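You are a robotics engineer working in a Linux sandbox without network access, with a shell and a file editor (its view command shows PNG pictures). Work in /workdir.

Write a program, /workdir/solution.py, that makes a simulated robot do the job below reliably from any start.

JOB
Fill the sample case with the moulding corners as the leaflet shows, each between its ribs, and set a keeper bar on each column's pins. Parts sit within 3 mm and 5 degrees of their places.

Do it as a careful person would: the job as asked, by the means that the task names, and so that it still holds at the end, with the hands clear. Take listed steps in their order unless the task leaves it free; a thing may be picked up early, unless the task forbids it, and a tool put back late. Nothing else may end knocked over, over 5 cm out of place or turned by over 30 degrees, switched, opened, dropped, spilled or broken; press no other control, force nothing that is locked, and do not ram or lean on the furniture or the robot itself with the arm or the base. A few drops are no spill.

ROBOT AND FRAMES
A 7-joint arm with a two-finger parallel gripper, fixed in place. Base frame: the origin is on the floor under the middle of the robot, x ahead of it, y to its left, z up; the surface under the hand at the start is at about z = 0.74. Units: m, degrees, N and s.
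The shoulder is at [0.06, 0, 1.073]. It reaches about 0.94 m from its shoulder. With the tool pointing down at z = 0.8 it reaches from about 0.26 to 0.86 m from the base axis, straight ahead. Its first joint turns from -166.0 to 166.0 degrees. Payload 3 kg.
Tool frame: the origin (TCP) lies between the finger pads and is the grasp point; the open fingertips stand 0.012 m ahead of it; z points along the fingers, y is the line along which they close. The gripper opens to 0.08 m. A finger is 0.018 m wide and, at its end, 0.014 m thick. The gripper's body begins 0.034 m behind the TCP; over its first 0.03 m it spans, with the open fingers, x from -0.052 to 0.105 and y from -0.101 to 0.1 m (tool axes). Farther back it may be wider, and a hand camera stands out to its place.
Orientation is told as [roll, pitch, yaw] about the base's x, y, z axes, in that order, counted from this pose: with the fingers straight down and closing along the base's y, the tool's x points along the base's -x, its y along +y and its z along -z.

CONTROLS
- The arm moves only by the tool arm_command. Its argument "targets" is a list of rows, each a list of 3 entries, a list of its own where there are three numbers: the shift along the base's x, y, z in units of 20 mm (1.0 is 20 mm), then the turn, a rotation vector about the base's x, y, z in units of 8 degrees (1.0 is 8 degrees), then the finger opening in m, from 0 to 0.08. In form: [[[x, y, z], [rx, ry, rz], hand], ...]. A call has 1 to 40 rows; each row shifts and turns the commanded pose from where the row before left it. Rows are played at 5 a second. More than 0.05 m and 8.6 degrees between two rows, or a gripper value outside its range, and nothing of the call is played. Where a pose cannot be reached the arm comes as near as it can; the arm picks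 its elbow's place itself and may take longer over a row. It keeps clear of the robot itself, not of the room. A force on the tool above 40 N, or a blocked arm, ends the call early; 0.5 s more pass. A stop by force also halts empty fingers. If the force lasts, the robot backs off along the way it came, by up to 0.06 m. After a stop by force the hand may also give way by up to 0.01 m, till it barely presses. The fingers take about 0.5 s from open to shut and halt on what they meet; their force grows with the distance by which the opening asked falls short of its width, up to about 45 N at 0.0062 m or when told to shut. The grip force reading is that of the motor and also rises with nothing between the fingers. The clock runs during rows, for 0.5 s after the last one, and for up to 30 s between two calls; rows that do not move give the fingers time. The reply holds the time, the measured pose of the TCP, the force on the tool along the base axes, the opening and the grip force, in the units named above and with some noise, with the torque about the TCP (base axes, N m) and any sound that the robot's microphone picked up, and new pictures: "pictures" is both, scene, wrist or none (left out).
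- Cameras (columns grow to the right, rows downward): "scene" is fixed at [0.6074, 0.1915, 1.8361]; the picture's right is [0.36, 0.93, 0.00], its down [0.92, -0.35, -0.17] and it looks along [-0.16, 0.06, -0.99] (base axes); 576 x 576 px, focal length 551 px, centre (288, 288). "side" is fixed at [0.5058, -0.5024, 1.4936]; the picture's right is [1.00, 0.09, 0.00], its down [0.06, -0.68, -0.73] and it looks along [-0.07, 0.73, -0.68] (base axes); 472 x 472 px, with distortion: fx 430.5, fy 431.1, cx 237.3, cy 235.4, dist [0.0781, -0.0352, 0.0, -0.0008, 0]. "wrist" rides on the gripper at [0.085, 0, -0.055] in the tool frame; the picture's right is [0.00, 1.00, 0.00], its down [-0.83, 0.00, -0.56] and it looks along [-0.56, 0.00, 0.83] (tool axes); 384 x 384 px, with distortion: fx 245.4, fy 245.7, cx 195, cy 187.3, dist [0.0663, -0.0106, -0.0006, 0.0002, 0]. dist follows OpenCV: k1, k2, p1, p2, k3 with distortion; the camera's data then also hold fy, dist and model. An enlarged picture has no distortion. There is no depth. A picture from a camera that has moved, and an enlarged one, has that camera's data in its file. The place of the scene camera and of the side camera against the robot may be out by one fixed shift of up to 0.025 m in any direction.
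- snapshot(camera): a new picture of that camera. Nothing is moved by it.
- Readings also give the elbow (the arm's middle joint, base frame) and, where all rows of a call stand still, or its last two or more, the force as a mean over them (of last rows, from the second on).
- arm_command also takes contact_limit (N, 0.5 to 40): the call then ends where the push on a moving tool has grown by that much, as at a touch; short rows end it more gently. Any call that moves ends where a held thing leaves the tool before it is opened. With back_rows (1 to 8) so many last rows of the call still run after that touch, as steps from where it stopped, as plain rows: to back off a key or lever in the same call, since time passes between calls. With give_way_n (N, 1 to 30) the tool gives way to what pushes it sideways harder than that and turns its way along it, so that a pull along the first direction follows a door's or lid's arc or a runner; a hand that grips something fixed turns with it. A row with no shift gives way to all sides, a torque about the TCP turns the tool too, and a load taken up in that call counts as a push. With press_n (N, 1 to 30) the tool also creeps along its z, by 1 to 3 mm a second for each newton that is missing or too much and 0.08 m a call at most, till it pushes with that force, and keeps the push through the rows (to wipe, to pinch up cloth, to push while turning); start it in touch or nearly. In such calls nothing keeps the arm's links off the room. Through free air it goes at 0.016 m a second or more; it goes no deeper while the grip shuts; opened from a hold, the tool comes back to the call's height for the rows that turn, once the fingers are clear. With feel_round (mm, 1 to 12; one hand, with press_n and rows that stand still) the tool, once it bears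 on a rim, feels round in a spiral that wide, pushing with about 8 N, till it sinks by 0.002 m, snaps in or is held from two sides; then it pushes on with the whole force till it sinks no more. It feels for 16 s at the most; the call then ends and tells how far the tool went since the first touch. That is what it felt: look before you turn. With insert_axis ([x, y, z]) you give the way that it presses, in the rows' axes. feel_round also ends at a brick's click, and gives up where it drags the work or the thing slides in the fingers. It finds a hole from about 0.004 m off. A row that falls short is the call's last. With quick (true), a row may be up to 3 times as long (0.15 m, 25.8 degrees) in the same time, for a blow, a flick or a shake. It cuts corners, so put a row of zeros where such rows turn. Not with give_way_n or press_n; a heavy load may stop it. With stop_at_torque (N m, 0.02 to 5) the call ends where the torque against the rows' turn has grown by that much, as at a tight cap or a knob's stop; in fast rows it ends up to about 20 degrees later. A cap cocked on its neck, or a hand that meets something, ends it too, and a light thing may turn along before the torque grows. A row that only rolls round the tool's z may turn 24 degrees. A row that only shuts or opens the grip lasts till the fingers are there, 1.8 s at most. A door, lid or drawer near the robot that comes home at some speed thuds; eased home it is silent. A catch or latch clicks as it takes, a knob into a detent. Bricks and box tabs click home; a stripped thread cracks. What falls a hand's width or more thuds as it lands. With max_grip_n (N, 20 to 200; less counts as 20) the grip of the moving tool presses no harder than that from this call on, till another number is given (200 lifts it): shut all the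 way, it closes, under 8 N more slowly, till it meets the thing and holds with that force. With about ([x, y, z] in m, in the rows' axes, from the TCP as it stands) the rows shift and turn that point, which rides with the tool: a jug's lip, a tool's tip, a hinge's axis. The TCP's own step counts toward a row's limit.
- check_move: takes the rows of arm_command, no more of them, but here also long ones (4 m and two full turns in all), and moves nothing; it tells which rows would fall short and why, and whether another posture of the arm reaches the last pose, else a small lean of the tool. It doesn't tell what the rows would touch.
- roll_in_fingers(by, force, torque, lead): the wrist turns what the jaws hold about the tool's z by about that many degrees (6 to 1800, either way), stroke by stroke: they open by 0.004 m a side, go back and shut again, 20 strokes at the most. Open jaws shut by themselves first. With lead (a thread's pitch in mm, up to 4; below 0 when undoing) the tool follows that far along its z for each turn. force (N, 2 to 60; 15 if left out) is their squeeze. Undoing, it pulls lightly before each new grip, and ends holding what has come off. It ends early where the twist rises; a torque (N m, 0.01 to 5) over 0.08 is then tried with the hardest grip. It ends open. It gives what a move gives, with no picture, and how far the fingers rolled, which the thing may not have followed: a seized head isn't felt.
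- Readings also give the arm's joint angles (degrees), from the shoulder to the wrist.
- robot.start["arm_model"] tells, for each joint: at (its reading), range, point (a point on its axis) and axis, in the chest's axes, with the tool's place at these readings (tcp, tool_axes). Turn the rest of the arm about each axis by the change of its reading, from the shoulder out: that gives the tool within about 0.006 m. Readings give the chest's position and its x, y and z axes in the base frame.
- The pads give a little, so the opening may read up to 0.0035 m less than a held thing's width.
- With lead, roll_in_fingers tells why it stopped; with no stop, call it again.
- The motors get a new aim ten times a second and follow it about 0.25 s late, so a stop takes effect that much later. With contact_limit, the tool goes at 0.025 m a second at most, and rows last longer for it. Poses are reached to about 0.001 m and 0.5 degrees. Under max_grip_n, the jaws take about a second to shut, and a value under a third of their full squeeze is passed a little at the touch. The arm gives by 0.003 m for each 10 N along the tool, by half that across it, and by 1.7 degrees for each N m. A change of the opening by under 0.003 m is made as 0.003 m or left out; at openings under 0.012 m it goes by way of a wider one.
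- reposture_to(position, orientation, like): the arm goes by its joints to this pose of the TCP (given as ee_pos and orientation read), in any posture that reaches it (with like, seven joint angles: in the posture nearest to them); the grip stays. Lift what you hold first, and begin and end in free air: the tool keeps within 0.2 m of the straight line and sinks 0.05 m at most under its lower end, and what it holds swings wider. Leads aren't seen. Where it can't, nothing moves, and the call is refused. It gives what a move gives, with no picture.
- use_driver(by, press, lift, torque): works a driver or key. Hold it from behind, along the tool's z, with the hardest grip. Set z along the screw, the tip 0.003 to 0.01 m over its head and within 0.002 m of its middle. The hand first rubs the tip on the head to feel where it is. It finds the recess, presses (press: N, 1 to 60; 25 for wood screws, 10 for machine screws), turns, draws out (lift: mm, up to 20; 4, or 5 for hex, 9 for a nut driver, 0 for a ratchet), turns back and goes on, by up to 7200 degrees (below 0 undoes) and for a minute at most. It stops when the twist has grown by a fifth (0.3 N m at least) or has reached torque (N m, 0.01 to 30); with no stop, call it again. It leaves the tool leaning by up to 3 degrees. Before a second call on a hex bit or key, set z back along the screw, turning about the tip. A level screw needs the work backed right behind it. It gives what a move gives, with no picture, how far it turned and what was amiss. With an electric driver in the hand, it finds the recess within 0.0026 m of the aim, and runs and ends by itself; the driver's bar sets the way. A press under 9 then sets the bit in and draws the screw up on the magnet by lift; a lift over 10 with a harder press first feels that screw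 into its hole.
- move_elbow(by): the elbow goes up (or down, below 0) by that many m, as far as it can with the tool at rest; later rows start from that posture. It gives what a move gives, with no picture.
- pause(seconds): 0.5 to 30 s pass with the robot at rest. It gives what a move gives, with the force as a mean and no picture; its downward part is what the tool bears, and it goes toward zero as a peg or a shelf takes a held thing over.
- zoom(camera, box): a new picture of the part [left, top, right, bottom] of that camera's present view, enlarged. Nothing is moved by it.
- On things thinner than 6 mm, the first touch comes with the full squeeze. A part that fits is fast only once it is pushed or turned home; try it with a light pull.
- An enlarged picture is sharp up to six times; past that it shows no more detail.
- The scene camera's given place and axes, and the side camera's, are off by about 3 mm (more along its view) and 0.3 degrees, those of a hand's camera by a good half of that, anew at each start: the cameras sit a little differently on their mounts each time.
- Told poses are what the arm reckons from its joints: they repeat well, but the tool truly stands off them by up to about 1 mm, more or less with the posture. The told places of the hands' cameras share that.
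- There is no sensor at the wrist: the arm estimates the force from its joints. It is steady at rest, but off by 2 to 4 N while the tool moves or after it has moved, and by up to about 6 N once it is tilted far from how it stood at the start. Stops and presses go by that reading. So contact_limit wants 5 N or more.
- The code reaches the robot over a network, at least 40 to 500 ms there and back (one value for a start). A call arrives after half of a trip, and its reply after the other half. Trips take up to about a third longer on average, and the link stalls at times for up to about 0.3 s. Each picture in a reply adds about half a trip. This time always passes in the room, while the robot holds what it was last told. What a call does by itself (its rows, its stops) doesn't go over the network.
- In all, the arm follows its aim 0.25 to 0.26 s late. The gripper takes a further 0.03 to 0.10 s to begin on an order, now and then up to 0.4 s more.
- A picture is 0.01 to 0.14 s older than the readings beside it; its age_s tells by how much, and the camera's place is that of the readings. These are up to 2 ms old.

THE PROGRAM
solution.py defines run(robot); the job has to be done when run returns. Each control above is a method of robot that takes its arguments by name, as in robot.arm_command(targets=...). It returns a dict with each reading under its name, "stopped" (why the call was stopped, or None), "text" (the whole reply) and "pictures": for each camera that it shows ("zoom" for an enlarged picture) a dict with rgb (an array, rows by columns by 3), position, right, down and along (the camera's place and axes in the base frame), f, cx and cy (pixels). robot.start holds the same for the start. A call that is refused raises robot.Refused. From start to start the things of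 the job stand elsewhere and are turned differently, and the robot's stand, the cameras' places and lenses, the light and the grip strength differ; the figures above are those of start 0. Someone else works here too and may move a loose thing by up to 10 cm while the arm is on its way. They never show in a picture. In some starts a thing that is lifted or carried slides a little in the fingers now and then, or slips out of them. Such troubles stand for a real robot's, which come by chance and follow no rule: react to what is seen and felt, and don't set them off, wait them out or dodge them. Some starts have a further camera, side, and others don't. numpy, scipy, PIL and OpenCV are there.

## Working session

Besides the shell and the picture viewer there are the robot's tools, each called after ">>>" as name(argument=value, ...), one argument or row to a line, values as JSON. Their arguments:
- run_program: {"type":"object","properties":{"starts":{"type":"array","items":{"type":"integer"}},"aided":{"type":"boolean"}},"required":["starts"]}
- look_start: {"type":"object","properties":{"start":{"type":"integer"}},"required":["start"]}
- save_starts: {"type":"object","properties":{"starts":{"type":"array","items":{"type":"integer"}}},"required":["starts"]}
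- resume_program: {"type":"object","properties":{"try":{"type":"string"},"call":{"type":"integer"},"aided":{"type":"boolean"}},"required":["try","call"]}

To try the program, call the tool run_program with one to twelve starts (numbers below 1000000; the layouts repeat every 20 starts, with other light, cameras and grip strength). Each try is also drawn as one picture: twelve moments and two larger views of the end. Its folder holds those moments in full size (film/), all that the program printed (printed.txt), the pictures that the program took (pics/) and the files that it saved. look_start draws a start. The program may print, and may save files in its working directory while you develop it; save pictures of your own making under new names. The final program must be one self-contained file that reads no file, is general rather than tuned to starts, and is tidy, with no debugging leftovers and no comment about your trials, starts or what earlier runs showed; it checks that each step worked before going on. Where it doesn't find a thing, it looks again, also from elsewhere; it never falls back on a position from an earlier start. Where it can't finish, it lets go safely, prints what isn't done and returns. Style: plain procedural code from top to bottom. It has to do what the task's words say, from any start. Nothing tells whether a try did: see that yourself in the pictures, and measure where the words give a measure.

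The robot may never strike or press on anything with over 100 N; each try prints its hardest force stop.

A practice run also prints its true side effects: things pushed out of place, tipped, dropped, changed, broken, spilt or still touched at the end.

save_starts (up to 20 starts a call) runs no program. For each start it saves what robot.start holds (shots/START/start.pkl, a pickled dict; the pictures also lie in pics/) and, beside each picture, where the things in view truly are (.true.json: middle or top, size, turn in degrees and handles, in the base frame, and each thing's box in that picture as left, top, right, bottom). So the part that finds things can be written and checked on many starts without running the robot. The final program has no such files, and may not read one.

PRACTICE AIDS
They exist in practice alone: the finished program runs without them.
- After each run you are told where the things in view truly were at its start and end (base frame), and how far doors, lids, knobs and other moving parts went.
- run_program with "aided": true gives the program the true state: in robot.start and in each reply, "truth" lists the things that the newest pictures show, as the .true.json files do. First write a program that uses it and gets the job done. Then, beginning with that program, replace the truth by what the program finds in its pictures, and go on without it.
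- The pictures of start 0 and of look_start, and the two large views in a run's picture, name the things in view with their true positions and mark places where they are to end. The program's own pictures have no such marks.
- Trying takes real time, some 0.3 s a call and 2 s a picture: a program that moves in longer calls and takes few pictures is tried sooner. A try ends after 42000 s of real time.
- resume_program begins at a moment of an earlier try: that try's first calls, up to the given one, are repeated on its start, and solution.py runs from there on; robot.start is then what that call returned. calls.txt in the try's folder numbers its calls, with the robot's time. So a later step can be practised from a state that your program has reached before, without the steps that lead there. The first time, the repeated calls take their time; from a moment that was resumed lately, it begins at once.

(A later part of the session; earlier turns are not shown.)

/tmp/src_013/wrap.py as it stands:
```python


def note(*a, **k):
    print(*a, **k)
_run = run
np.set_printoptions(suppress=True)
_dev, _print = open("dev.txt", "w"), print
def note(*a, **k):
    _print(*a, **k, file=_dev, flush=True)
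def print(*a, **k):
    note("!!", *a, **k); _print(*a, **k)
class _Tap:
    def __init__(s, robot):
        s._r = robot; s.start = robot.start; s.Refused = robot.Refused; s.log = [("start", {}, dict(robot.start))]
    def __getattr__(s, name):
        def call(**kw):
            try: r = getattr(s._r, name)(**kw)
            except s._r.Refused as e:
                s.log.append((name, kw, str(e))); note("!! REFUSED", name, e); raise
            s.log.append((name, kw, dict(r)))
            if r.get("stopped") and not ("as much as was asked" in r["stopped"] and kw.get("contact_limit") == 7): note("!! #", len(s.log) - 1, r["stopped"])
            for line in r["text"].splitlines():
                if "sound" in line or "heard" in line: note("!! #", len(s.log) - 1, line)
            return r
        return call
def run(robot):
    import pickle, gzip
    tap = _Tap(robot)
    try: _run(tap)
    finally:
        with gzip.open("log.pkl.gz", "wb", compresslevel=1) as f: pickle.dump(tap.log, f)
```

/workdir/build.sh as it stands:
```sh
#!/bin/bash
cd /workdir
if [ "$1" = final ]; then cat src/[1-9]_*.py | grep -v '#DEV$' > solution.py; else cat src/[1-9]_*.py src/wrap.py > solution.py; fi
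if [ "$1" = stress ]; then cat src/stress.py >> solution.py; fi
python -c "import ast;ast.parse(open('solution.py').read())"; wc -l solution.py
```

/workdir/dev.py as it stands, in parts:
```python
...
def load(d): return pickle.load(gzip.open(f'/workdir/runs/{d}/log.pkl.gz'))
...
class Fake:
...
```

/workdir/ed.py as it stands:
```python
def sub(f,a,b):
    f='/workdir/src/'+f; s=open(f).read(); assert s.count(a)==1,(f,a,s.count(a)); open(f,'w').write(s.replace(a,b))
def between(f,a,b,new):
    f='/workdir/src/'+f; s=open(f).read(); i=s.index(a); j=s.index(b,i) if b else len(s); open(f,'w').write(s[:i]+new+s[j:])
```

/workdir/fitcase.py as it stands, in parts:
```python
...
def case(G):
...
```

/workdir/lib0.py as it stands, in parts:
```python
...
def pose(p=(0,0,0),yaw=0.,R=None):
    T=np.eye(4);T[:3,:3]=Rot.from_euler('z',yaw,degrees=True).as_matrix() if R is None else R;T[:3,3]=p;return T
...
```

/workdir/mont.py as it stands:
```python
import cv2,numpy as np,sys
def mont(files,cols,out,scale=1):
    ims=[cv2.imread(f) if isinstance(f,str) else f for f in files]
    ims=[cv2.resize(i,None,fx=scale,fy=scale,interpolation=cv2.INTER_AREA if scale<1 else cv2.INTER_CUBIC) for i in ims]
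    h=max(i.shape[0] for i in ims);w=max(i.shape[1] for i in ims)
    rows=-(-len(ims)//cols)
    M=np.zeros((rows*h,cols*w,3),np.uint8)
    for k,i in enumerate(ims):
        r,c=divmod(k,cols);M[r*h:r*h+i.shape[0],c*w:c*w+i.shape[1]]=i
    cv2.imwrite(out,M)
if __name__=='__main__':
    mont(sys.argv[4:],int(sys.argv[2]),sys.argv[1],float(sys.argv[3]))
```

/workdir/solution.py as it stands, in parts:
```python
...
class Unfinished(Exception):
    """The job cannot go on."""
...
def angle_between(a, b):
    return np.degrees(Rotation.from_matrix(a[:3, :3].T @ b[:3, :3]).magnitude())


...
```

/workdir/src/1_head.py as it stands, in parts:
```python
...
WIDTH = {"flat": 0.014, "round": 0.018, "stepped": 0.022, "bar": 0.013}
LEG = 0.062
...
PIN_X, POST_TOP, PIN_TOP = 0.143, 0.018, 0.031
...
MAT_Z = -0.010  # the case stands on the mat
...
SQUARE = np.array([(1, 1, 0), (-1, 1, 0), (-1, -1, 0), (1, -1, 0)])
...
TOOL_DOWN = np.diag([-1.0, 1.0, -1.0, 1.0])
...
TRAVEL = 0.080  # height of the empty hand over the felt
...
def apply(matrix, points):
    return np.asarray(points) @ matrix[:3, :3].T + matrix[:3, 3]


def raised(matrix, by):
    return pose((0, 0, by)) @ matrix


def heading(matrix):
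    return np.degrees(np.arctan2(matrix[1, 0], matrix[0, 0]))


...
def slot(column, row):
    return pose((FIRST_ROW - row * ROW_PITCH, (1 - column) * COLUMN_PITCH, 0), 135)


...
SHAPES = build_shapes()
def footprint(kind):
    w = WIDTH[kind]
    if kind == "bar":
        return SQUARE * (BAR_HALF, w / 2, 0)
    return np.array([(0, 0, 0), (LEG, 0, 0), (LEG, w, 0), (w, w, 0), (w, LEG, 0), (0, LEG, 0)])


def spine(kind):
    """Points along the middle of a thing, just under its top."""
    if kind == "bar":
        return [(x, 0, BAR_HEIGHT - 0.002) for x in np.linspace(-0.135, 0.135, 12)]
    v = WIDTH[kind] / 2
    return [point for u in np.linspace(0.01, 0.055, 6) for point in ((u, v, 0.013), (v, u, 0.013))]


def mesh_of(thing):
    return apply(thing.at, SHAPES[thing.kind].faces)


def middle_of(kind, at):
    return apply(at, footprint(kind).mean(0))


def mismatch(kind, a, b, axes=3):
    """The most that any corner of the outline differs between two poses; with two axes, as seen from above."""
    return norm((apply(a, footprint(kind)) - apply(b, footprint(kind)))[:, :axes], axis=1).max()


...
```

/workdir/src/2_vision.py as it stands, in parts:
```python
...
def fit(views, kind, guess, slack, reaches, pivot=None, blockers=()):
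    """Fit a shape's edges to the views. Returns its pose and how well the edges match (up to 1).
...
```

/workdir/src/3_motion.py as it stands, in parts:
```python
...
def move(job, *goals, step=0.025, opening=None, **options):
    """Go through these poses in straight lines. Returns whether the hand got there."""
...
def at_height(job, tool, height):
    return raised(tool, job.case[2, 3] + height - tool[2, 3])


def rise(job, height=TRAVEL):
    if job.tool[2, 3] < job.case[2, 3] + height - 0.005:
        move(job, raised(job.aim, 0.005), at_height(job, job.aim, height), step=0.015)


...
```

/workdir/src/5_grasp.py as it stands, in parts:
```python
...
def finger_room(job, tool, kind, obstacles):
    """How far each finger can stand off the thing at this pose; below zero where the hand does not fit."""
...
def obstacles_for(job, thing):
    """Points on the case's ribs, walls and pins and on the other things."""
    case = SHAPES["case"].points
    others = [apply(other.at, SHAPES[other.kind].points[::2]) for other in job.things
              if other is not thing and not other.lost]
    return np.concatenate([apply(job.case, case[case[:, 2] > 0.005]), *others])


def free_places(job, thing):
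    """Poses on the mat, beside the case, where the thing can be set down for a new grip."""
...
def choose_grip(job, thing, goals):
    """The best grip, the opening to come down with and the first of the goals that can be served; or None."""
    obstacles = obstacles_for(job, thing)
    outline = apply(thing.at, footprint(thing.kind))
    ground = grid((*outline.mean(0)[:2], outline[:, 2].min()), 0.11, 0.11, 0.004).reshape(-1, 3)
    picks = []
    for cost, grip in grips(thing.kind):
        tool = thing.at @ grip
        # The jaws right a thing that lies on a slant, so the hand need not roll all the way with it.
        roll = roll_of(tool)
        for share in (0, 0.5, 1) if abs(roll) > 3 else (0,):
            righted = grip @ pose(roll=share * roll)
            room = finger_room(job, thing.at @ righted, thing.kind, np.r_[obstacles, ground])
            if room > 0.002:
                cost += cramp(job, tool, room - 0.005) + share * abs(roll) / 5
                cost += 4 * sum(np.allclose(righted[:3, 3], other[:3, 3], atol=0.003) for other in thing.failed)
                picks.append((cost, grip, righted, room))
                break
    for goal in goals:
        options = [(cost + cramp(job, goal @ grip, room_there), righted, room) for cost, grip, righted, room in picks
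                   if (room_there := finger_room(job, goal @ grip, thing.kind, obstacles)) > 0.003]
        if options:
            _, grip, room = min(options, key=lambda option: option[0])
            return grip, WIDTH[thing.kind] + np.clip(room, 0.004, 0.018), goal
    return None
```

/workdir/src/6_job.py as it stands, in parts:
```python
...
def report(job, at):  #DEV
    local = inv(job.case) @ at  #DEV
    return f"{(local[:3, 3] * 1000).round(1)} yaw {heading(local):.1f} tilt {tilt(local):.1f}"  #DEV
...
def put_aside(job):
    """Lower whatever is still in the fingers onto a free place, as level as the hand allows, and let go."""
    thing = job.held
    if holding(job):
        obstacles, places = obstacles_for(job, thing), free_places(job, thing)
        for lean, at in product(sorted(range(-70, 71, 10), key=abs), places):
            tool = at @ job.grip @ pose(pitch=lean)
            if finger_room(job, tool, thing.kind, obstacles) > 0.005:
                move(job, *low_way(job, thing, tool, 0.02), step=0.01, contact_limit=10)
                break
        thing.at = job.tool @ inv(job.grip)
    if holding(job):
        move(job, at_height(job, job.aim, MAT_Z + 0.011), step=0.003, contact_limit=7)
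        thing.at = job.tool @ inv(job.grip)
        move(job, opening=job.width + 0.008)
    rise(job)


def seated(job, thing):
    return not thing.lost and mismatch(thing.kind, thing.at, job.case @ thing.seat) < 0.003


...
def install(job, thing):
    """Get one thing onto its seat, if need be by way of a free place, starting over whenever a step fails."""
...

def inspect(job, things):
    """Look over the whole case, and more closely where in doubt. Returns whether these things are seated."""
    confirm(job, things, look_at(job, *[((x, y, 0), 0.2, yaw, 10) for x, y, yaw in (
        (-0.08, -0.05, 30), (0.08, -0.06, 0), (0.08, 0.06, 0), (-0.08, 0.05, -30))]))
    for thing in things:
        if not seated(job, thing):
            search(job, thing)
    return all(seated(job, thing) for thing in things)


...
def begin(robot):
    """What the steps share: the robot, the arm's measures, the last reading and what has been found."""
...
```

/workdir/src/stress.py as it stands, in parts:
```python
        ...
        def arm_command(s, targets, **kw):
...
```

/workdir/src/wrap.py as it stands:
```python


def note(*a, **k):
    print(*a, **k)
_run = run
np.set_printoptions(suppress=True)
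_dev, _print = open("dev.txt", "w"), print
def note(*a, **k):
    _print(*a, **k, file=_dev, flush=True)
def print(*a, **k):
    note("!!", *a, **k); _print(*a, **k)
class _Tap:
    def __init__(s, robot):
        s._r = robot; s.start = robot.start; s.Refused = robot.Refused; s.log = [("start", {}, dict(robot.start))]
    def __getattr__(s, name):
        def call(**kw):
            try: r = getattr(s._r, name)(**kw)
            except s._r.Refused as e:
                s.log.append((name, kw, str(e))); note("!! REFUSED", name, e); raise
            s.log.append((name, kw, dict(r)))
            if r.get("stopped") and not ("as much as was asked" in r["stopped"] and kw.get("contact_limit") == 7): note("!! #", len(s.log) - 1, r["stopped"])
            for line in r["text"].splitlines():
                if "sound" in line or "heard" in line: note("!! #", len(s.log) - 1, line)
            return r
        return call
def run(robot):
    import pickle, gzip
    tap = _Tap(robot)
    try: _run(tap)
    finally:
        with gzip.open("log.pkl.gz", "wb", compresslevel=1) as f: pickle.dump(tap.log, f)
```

```bash
cd /workdir && cat src/5_grasp.py | head -30; cat > nest.py <<'EOF'
# offline: random pushed clusters on the mat -> can the planner take everything apart?
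import sys
exec(open('/workdir/dev.py').read())
note=lambda *a,**k:None
L=load('022_start40'); start=L[0][2]; del L
CASES=[(.415,.274,45),(.379,.309,45),(.344,.345,45),(.415,.486,45),(.415,.345,45),(.379,.451,45),(.379,.38,45),(.437,0,0),(.637,-.05,0),(.587,-.05,0)]
T0={'flat black':(0.231,0.405,-45),'flat white':(0.489,0.032,135),'flat gold':(0.288,0.462,-45),'flat red':(0.547,0.09,-45),'flat brown':(0.27,0.593,-45),'round red':(0.677,0.072,135),'round brown':(0.174,0.348,-45),'round black':(0.659,0.202,-45),'round gold':(0.156,0.479,-45),'round white':(0.564,-0.042,135),'stepped white':(0.212,0.534,-45),'stepped gold':(0.619,0.014,-45),'stepped brown':(0.342,0.516,-45),'stepped black':(0.101,0.423,135),'stepped red':(0.6015,0.1445,-45)}
C0=pose((.415,.274,0),45)
def world(rng):
    job=begin(Fake(start)); x,y,yaw=CASES[rng.integers(len(CASES))]; job.case=pose((x,y,0.762),yaw)
    for i,(n,(x,y,a)) in enumerate(T0.items()):
        k,c=n.split(); d=(LEG+WIDTH[k])/4
        job.things.append(SimpleNamespace(name=n,kind=k,colour=c,seat=slot(i//5,i%5),lost=False,failed=[],at=inv(C0)@pose((x,y,MAT_Z),a+225)@pose((-d,-d,0))))
    for i,y in enumerate((0.4115,-0.3985,-0.4365)):
        job.things.append(SimpleNamespace(name=f'bar{i}',kind='bar',colour='wood',seat=pose((0,(1-i)*.1,POST_TOP)),lost=False,failed=[],at=pose((0,y,MAT_Z))))
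    return job
def sd(poly,p):
    a=poly; b=np.roll(poly,-1,0); e=b-a
    t=np.clip(((p[:,None]-a)*e).sum(2)/(e*e).sum(1),0,1); q=a+t[...,None]*e-p[:,None]; d=norm(q,axis=2); j=d.argmin(1); i=np.arange(len(p))
    ins=(((a[:,1]>p[:,1:])!=(b[:,1]>p[:,1:]))&(p[:,:1]<a[:,0]+(p[:,1:]-a[:,1])*e[:,0]/np.where(e[:,1]==0,1e-12,e[:,1]))).sum(1)%2==1
    return ins*d[i,j],q[i,j]
def P(t): return apply(t.at,footprint(t.kind))[:,:2]
WALL=(SQUARE*(.162,.158,0))[:,:2]
def corr(t,p,n,lam):
    c=middle_of(t.kind,t.at)[:2]; r2=(.09 if t.kind=='bar' else .025)**2; m=2 if t.kind=='bar' else 1
    cr=(p-c)[0]*n[1]-(p-c)[1]*n[0]
    if lam is None: return (1+cr*cr/r2)/m
    t.at=pose((*(c+lam*n/m),0),np.degrees(lam*cr/r2/m))@pose((*-c,0))@t.at
def push(loose,t,p,way,dist):
    p=apply(inv(t.at),(*p,0)); moved={id(t):t}
    for _ in range(int(dist/0.002)):
        q=apply(t.at,p)[:2]; corr(t,q,way,0.002/corr(t,q,way,None))
        for it in range(12):
            worst=0
            for a in list(moved.values()):
                for b in loose+[None]:
                    if b is a or (b and 'bar' not in (a.kind,b.kind) and norm(middle_of(a.kind,a.at)-middle_of(b.kind,b.at))>.1): continue
                    for u,v in ((a,b),(b,a)):
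                        pu=WALL if u is None else P(u); d,q=sd(WALL if v is None else P(v),pu); k=d.argmax()
                        if d[k]>2e-4:
                            n=q[k]/d[k]; lam=d[k]/sum(corr(w,pu[k],n,None) for w in (u,v) if w)
                            if u: corr(u,pu[k],n,lam)
                            if v: corr(v,pu[k],-n,lam)
                            worst=max(worst,d[k])
                            if b: moved[id(b)]=b
            if worst<4e-4: break
        else: return
def make(seed):
    rng=np.random.default_rng(seed); job=world(rng); k=rng.integers(1,13)
    loose=job.things[k:]; t=loose[rng.integers(len(loose)-3)]
    y=middle_of(t.kind,t.at)[1]; a=rng.choice([0,180,-90*np.sign(y),-45*np.sign(y),-135*np.sign(y)])+rng.normal(0,15)
    way=np.array([np.cos(np.radians(a)),np.sin(np.radians(a))]); s=np.array(spine(t.kind))
    push(loose,t,apply(t.at,s[rng.integers(len(s))])[:2] if rng.random()<.5 else middle_of(t.kind,t.at)[:2],way,rng.uniform(.03,.12))
    for t in job.things[:k]: t.at=t.seat
    for t in job.things: t.at=job.case@t.at
    return job
def plot(job,bad=None):
    im=np.full((440,1100,3),255,np.uint8); f=lambda p:np.int32(np.c_[550-p[:,1]*1000,240-p[:,0]*1000])
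    cv2.polylines(im,[f(WALL)],True,(0,0,0))
    for t in job.things: cv2.fillPoly(im,[f(apply(inv(job.case)@t.at,footprint(t.kind)))],(0,0,255) if t is bad else (150,150,150)); cv2.polylines(im,[f(apply(inv(job.case)@t.at,footprint(t.kind)))],True,(0,0,0))
    return im
steps=[0]
def transfer(job,thing,goals):
    steps[0]+=1; thing.at=choose_grip(job,thing,goals)[-1]
def search(job,thing): pass
def survey(job,turn):
    for t in job.things: t.lost=False
if __name__=='__main__':
    import os
    a,b=int(sys.argv[1]),int(sys.argv[2]); bad=[]; ims=[]; extra=0
    for seed in (range(a,b) if len(sys.argv)<4 else eval(sys.argv[3])):
        f=f'/workdir/v/nest{seed}.pkl'
        if os.path.exists(f): job=pickle.load(open(f,'rb'))
        else: job=make(seed); pickle.dump(job,open(f,'wb'))
        for t in job.things:
            if hasattr(job,'fix'): pass
            n=not seated(job,t); steps[0]=0
            try: install(job,t)
            except Unfinished: bad.append(seed); ims.append(plot(job,t)); break
            extra+=steps[0]>n
    print('bad',len(bad),bad,'extra',extra)
    if ims:
        ims=[cv2.resize(i,None,fx=.6,fy=.6,interpolation=cv2.INTER_AREA) for i in ims[:12]]; ims+=[0*ims[0]]*(len(ims)%2)
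        cv2.imwrite(f'/workdir/v/nest_{a}.png',np.vstack([np.hstack(ims[k:k+2]) for k in range(0,len(ims),2)]))
EOF
time OMP_NUM_THREADS=1 python nest.py 0 4
```

```text
# ---------------------------------------------------------------- choosing a grip

def grips(kind):
    """Tool poses in the thing's frame, each with a cost. The camera should overlook the point or a hole."""
    w = WIDTH[kind]
    if kind == "bar":
        holds = [(100 * abs(u - 0.073) + yaw / 180, (end * u, 0, 0.0145), yaw)
                 for u in (0.073, 0.06, 0.1) for end, yaw in ((-1, 0), (1, 180))]
    else:
        holds = [(300 * abs(u - 0.042) + flip / 60, position, yaw + flip)
                 for u, flip in product((0.042, 0.047, 0.052, 0.037), (0, 180))
                 for position, yaw in (((u, w / 2, 0.0175), 0), ((w / 2, u, 0.0175), 90))]
    for (cost, position, yaw), lean in product(holds, range(-35, 21, 5)):
        yield cost + abs(lean) / 5, raised(pose(position, yaw, lean), 0.00012 * abs(lean)) @ TOOL_DOWN


def finger_room(job, tool, kind, obstacles):
    """How far each finger can stand off the thing at this pose; below zero where the hand does not fit."""
    if not (reachable(job, tool) and reachable(job, at_height(job, tool, TRAVEL)) and clear_of_backdrop(job, tool)):
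        return -1
    if apply(inv(job.case) @ tool, HAND_POINTS)[:, 2].min() < 0.005:
        return -1
    local = apply(inv(tool), obstacles)
    if any(((local > low) & (local < high)).all(1).any() for low, high in HAND_BOXES + [[-0.002], [0.002]]):
        return -1
    _, y, z = local[(abs(local[:, 0]) < 0.011) & (local[:, 2] < 0.0105)].T
    thickness = np.interp(z, (-0.034, -0.007, 0.012), (0.028, 0.017, 0.014))
    return np.min(abs(y) - thickness - WIDTH[kind] / 2, initial=0.02)


bad 0 [] extra 1
real	0m18.123s
user	0m17.840s
sys	0m0.144s
```

```bash
cd /workdir && python - <<'EOF'
s=open('nest.py').read()
s=s.replace("""            if hasattr(job,'fix'): pass
""","""            if id(t) not in hot: t.at=job.case@t.seat; continue
""").replace("""        for t in job.things:
            if id(t) not in hot""","""        ref=world(np.random.default_rng(0)); pts=lambda t:apply(t.at,SHAPES[t.kind].points[::6])
        mv=[t for t,r in zip(job.things,ref.things) if not seated(job,t) and mismatch(t.kind,t.at,job.case@r.at)>1e-3]
        tree=cKDTree(np.concatenate([pts(t) for t in mv]+[np.zeros((1,3))])); hot={id(t) for t in job.things if tree.query(pts(t))[0].min()<.012}
        for t in job.things:
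            if id(t) not in hot""")
open('nest.py','w').write(s)
EOF
export OMP_NUM_THREADS=1 OPENBLAS_NUM_THREADS=1; (timeout 560 python nest.py 0 100 > v/n1.txt 2>&1 &  timeout 560 python nest.py 100 200 > v/n2.txt 2>&1; wait); cat v/n1.txt v/n2.txt
```

```text
bad 11 [11, 37, 41, 45, 47, 61, 66, 69, 74, 87, 88] extra 5
bad 8 [103, 123, 132, 138, 152, 158, 166, 186] extra 2
```

View /workdir/v/nest_0.png

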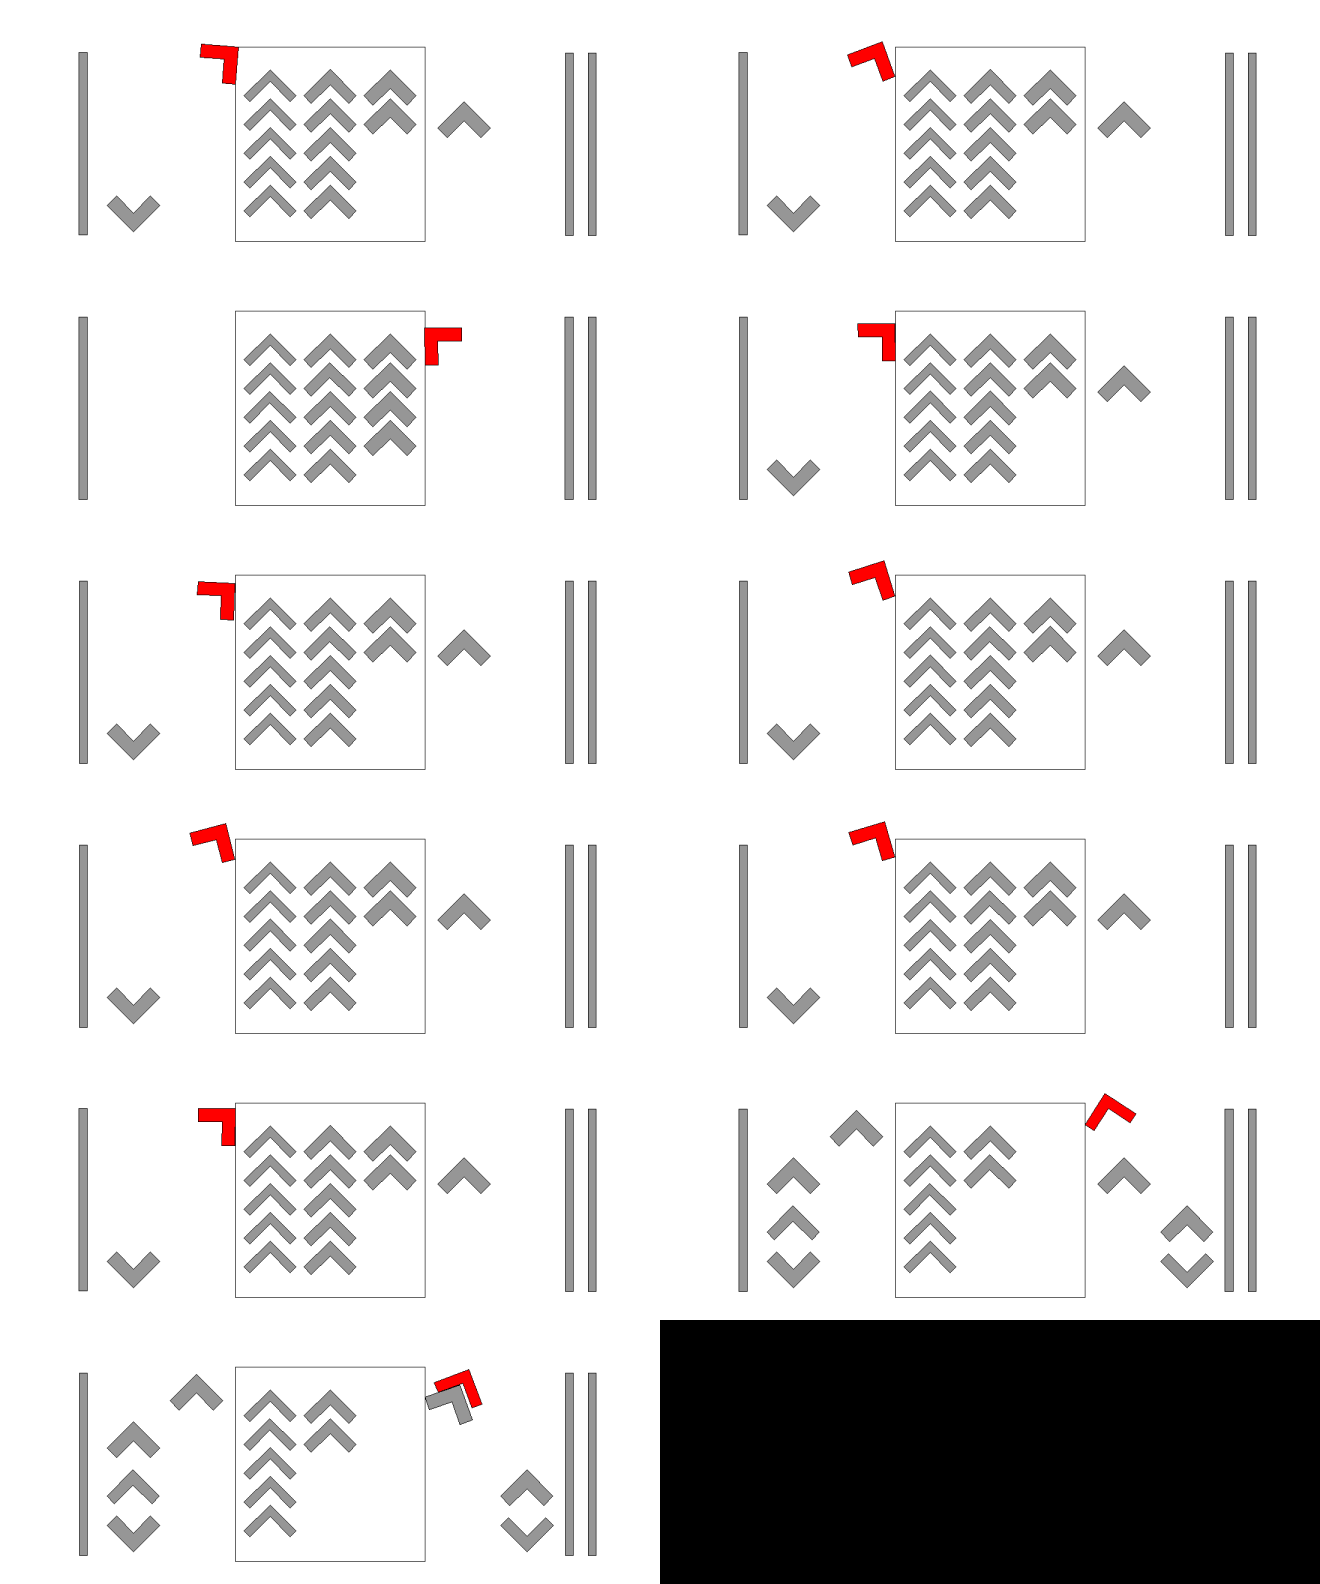

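```bash
cd /workdir && cat ed.py && sed -n 1,150p src/6_job.py | grep -n "WIDTH\[" ; grep -n "WIDTH\[" src/5_grasp.py; cp -r src src_v23; cp solution.py solution_v23.py
```

```text
def sub(f,a,b):
    f='/workdir/src/'+f; s=open(f).read(); assert s.count(a)==1,(f,a,s.count(a)); open(f,'w').write(s.replace(a,b))
def between(f,a,b,new):
    f='/workdir/src/'+f; s=open(f).read(); i=s.index(a); j=s.index(b,i) if b else len(s); open(f,'w').write(s[:i]+new+s[j:])
46:    if not -0.003 < job.width - WIDTH[thing.kind] < 0.0015:
129:            move(job, opening=WIDTH[thing.kind] + 0.006)
5:    w = WIDTH[kind]
28:    return np.min(abs(y) - thickness - WIDTH[kind] / 2, initial=0.02)
76:            return grip, WIDTH[thing.kind] + np.clip(room, 0.004, 0.018), goal
```

```bash
cd /workdir && grep -n "def make_room" -A22 src/6_job.py && python - <<'EOF'
import pickle,gzip
L=pickle.load(gzip.open('/workdir/runs/022_start40/log.pkl.gz'))
print(L[0][2].keys()); print(L[0][2]['arm_model']); print([k for k in L[1][2]]); print([k for k in L[2][2]])
EOF
ls runs/012_start13 runs/010_start13; tail -30 runs/012_start13/solution.py
```

```text
180:def make_room(job, thing):
181-    """Move the nearest loose neighbour that the hand can take well away from the thing."""
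182-    tree = cKDTree(apply(thing.at, SHAPES[thing.kind].points))
183-
184-    def gap(other, at):
185-        return tree.query(apply(at, SHAPES[other.kind].points))[0].min()
186-
187-    near = [other for other in job.things
188-            if other is not thing and not other.lost and not seated(job, other) and gap(other, other.at) < 0.025]
189-    for other in sorted(near, key=lambda other: gap(other, other.at)):
190-        places = [at for at in free_places(job, other) if gap(other, at) > 0.03]
191-        if choose_grip(job, other, places):
192-            note("!! making room by", other.name)  #DEV
193-            transfer(job, other, places)
194-            break
195-    search(job, thing)
196-
197-
198-def install(job, thing):
199-    """Get one thing onto its seat, if need be by way of a free place, starting over whenever a step fails."""
200-    for attempt in range(12):
201-        if seated(job, thing):
202-            return
dict_keys(['stopped', 'text', 'time', 'ee_pos', 'orientation', 'force', 'moment', 'gripper_width', 'grip_force', 'joint angles', 'elbow', 'chest position', 'chest axes', 'truth', 'pictures', 'arm_model'])
{'at': [56.26, -48.19, -30.16, 152.75, -23.06, 72.63, 42.22], 'range': [[-164.0, 164.0], [-99.0, 99.0], [-164.0, 164.0], [6.0, 174.0], [-164.0, 164.0], [-33.0, 179.0], [-209.0, 119.0]], 'point': [[0.06, 0.0, 0.0], [0.06, 0.0, 0.0], [-0.0708, -0.1958, 0.2107], [-0.0099, -0.1793, 0.2638], [0.2996, 0.0588, 0.222], [0.2996, 0.0588, 0.222], [0.3648, 0.1181, 0.1151]], 'axis': [[0.0, 0.0, 1.0], [-0.8316, 0.5554, 0.0], [-0.414, -0.6198, 0.6667], [-0.5329, 0.7588, 0.3744], [0.7059, 0.6427, -0.2976], [-0.6731, 0.7396, 0.0006], [0.0003, 0.0011, -1.0]], 'slides': [False, False, False, False, False, False, False], 'tcp': [0.3648, 0.1182, 0.0151],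 'tool_axes': [[-1.0, -0.0015, -0.0003], [-0.0015, 1.0, 0.0011], [0.0003, 0.0011, -1.0]]}
['stopped', 'text', 'time', 'ee_pos', 'orientation', 'force', 'moment', 'gripper_width', 'grip_force', 'joint angles', 'elbow', "joints allow a turn about the tool's z of", 'chest position', 'chest axes', 'truth', 'pictures']
['stopped', 'text', 'taken', 'truth', 'pictures']
runs/010_start13:
calls.txt
film.png
printed.txt
solution.py

runs/012_start13:
calls.txt
film.png
printed.txt
solution.py
import numpy as np, re
def run(robot):
    r=robot.arm_command(targets=[[[0,0,0],[0,-20/8/4,0],0.0]]*4)
    def go(p,n=5):
        nonlocal r
        r=robot.arm_command(targets=[[list((np.array(p)-r['ee_pos'])/n/.02),[0,0,0],0.0]]*n+[[[0,0,0],[0,0,0],0.0]])
    go((0.42,0.05,0.83))
    for step,lim in ((.0008,7),(.0015,7),(.0015,5),(.002,7),(.0025,7),(.003,7),(.004,7),(.005,7)):
      for dz in (0,.0007):
        go((0.42,0.05,0.787+dz))
        r=robot.arm_command(targets=[[[0,0,-step/.02],[0,0,0],0.0]]*int(.024/step),contact_limit=lim)
        print(step,lim,r['ee_pos'],r['force'],r['text'].split(']]')[-1].strip()[:130].replace('\n',' '))
        m=re.search(r'hardest at (\d+)',r['text'])
        if m and int(m.group(1))>62: go((0.42,0.05,0.83)); return
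    go((0.42,0.05,0.83))
```

```bash
cd /workdir && python - <<'EOF'
from ed import *
sub('5_grasp.py','''def finger_room(job, tool, kind, obstacles):
    """How far each finger can stand off the thing at this pose; below zero where the hand does not fit."""''','''def finger_room(job, tool, width, obstacles):
    """How far each finger can stand off a thing of this width; below zero where the hand does not fit."""''')
sub('5_grasp.py','WIDTH[kind] / 2, initial','width / 2, initial')
sub('5_grasp.py','''    obstacles = obstacles_for(job, thing)
    outline =''','''    obstacles, width = obstacles_for(job, thing), WIDTH[thing.kind]
    outline =''')
sub('5_grasp.py','righted, thing.kind, np.r_','righted, width, np.r_')
sub('5_grasp.py','goal @ grip, thing.kind, obstacles','goal @ grip, width, obstacles')
sub('5_grasp.py','return grip, WIDTH[thing.kind] + np.clip','return grip, width + np.clip')
sub('6_job.py','finger_room(job, tool, thing.kind, obstacles)','finger_room(job, tool, WIDTH[thing.kind], obstacles)')
s=open('src/5_grasp.py').read().rstrip('\n')
s+='''


def choose_slide(job, thing):
    """A pose of the shut fingertips on the thing and a clear shift after which a grip fits; or None."""
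    obstacles, line = obstacles_for(job, thing), apply(thing.at, spine(thing.kind))
    crowd = cKDTree(obstacles[obstacles[:, 2] > mesh_of(thing)[..., 2].min() + 0.002, :2])
    shifts = []
    for length, yaw in product((0.03, 0.06), range(0, 360, 15)):
        shift = apply(pose(yaw=yaw), (length, 0, 0))
        gaps = crowd.query(np.linspace(line, line + shift, 21)[2:, :, :2])[0].min(1)
        if gaps.min() > 0.006:
            shifts.append((np.minimum(gaps, 0.03).mean() - 0.2 * length, pose(shift)))
    presses = [pose(point, heading(job.case) + yaw, lean) @ TOOL_DOWN @ pose((0.0006 * lean, 0, -0.012))
               for lean, yaw, point in product((0, -15), (0, 45, -45), line)]
    at, found = thing.at, None
    for _, shift in sorted(shifts, key=lambda entry: -entry[0]):
        rooms = [min(finger_room(job, end, 0, obstacles) for end in (tool, shift @ tool)) for tool in presses]
        thing.at = shift @ at
        if max(rooms) > 0.002 and choose_grip(job, thing, free_places(job, thing)):
            found = presses[np.argmax(np.minimum(rooms, 0.006))], shift
            break
    thing.at = at
    return found


'''
open('src/5_grasp.py','w').write(s)
between('6_job.py','def make_room','def install(','''def slide(job, thing, press, shift):
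    """Press the shut fingertips on the thing and slide it along."""
    note("!! sliding", thing.name, report(job, thing.at), report(job, press @ TOOL_DOWN), (inv(job.case) @ shift @ job.case)[:3, 3].round(3))  #DEV
    if move(job, at_height(job, press, TRAVEL), opening=0) and move(job, raised(press, 0.012), step=0.005, contact_limit=8):
        if not move(job, raised(press, -0.003), step=0.001, contact_limit=7):
            pressed = raised(job.tool, -0.0015)
            move(job, pressed, shift @ pressed, step=0.004, contact_limit=20)
            thing.at = pose((job.tool - pressed)[:3, 3]) @ thing.at
    rise(job)


def make_room(job, thing):
    """Take a loose neighbour well away from the thing; if none can be taken, slide it or a neighbour clear."""
    tree = cKDTree(apply(thing.at, SHAPES[thing.kind].points))

    def gap(other, at):
        return tree.query(apply(at, SHAPES[other.kind].points))[0].min()

    near = [other for other in job.things
            if other is not thing and not other.lost and not seated(job, other) and gap(other, other.at) < 0.025]
    near.sort(key=lambda other: gap(other, other.at))
    for other in near:
        places = [at for at in free_places(job, other) if gap(other, at) > 0.03]
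        if choose_grip(job, other, places):
            note("!! making room by", other.name)  #DEV
            transfer(job, other, places)
            break
    else:
        for other in [thing] + near:
            if choice := choose_slide(job, other):
                slide(job, other, *choice)
                search(job, other)
                return
    search(job, thing)


''')
s=open('nest.py').read()
s=s.replace("def search(job,thing): pass","def search(job,thing): pass\ndef slide(job,thing,press,shift):\n    steps[0]+=1; thing.at=shift@thing.at")
open('nest.py','w').write(s)
EOF
cat > src/resume.py <<'EOF'

_begin = begin
def begin(robot):
    if "arm_model" not in robot.start:
        robot.start = dict(robot.start)
        robot.start["arm_model"] = {'point': [[0.06, 0.0, 0.0], [0.06, 0.0, 0.0], [-0.0708, -0.1958, 0.2107], [-0.0099, -0.1793, 0.2638], [0.2996, 0.0588, 0.222], [0.2996, 0.0588, 0.222], [0.3648, 0.1181, 0.1151]], 'tcp': [0.3648, 0.1182, 0.0151], 'tool_axes': [[-1.0, -0.0015, -0.0003], [-0.0015, 1.0, 0.0011], [0.0003, 0.0011, -1.0]]}
    if "ee_pos" not in robot.start or "scene" not in robot.start.get("pictures", {}):
        r = robot.arm_command(targets=[[[0, 0, 1], [0, 0, 0], 0.08]] * 5, pictures="both")
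        robot.start = {**robot.start, **r}
    return _begin(robot)
EOF
export OMP_NUM_THREADS=1 OPENBLAS_NUM_THREADS=1; time (timeout 560 python nest.py 0 100 "[11, 37, 41, 45, 47, 61, 66, 69, 74, 87, 88]" > v/n1.txt 2>&1 &  timeout 560 python nest.py 100 200 "[103, 123, 132, 138, 152, 158, 166, 186]" > v/n2.txt 2>&1; wait); cat v/n1.txt v/n2.txt
```

```text
bad 0 [] extra 11
bad 0 [] extra 8
real	0m12.060s
user	0m17.732s
sys	0m0.521s
```

```bash
cd /workdir && python - <<'EOF'
from ed import *
sub('5_grasp.py','(0, 45, -45), line','(0, 45, -45, 90, -90), line')
EOF
cat build.sh >/dev/null; sed -i 's|^python -c|if [ "$1" = resume ]; then cat src/resume.py >> solution.py; fi\npython -c|' build.sh; sed -i 's|robot.start = {\*\*robot.start, \*\*r}|robot.start = {**robot.start, **r}|' src/resume.py; ./build.sh resume
```

```text
1205 solution.py
```

>>> resume_program(
  try="023_start202",
  call=83,
  aided=true,
)

```text
start 202: the program ran to its end; ended at 1199 s after 454 calls; force stops 0; side effects: none; picture: runs/024_start202/film.png
truly, at the start (base frame, m): flat black corner sample middle [0.161, 0.476, 0.76], turned -45.0 degrees; flat white corner sample middle [0.418, 0.102, 0.76], turned 135.0 degrees; flat gold corner sample middle [0.217, 0.533, 0.76], turned -45.0 degrees; flat red corner sample middle [0.476, 0.161, 0.76], turned -45.0 degrees; flat brown corner sample middle [0.199, 0.663, 0.76], turned -45.0 degrees; keeper bar middle [0.053, 0.636, 0.757], turned -45.0 degrees; round red corner sample middle [0.606, 0.142, 0.76], turned 135.0 degrees; round brown corner sample middle [0.103, 0.418, 0.76], turned -45.0 degrees; round black corner sample middle [0.588, 0.273, 0.76], turned -45.0 degrees; round gold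 corner sample middle [0.085, 0.549, 0.76], turned -45.0 degrees; round white corner sample middle [0.493, 0.029, 0.76], turned 135.0 degrees; keeper bar middle [0.626, 0.063, 0.757], turned -45.0 degrees; stepped white corner sample middle [0.141, 0.605, 0.76], turned -45.0 degrees; stepped gold corner sample middle [0.548, 0.084, 0.76], turned -45.0 degrees; stepped brown corner sample middle [0.272, 0.587, 0.76], turned -45.0 degrees; stepped black corner sample middle [0.03, 0.494, 0.76], turned 135.0 degrees
truly, at the end (base frame, m): flat black corner sample middle [0.343, 0.484, 0.77], turned -45.0 degrees; flat white corner sample middle [0.309, 0.45, 0.77], turned -45.0 degrees; flat gold corner sample middle [0.274, 0.416, 0.77], turned -46.0 degrees; flat red corner sample middle [0.241, 0.383, 0.77], turned -45.0 degrees; flat brown corner sample middle [0.207, 0.348, 0.77], turned -45.0 degrees; keeper bar middle [0.274, 0.416, 0.785], turned -45.0 degrees; round red corner sample middle [0.412, 0.412, 0.77], turned -45.0 degrees; round brown corner sample middle [0.378, 0.379, 0.77], turned -45.0 degrees; round black corner sample middle [0.345, 0.346, 0.77], turned -45.0 degrees; round gold corner sample middle [0.311, 0.31, 0.77], turned -45.0 degrees; round white corner sample middle [0.276, 0.276, 0.77], turned -45.0 degrees; keeper bar middle [0.345, 0.345, 0.785], turned -45.0 degrees; stepped white corner sample middle [0.482, 0.341, 0.77], turned -45.0 degrees; stepped gold corner sample middle [0.448, 0.307, 0.77], turned -45.0 degrees; stepped brown corner sample middle [0.414, 0.273, 0.77], turned -45.0 degrees; stepped black corner sample middle [0.38, 0.239, 0.77], turned -45.0 degrees
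keeper bar for the stepped column: it slipped out of the fingers
Done: the 15 corners and the 3 keeper bars are in place.
```

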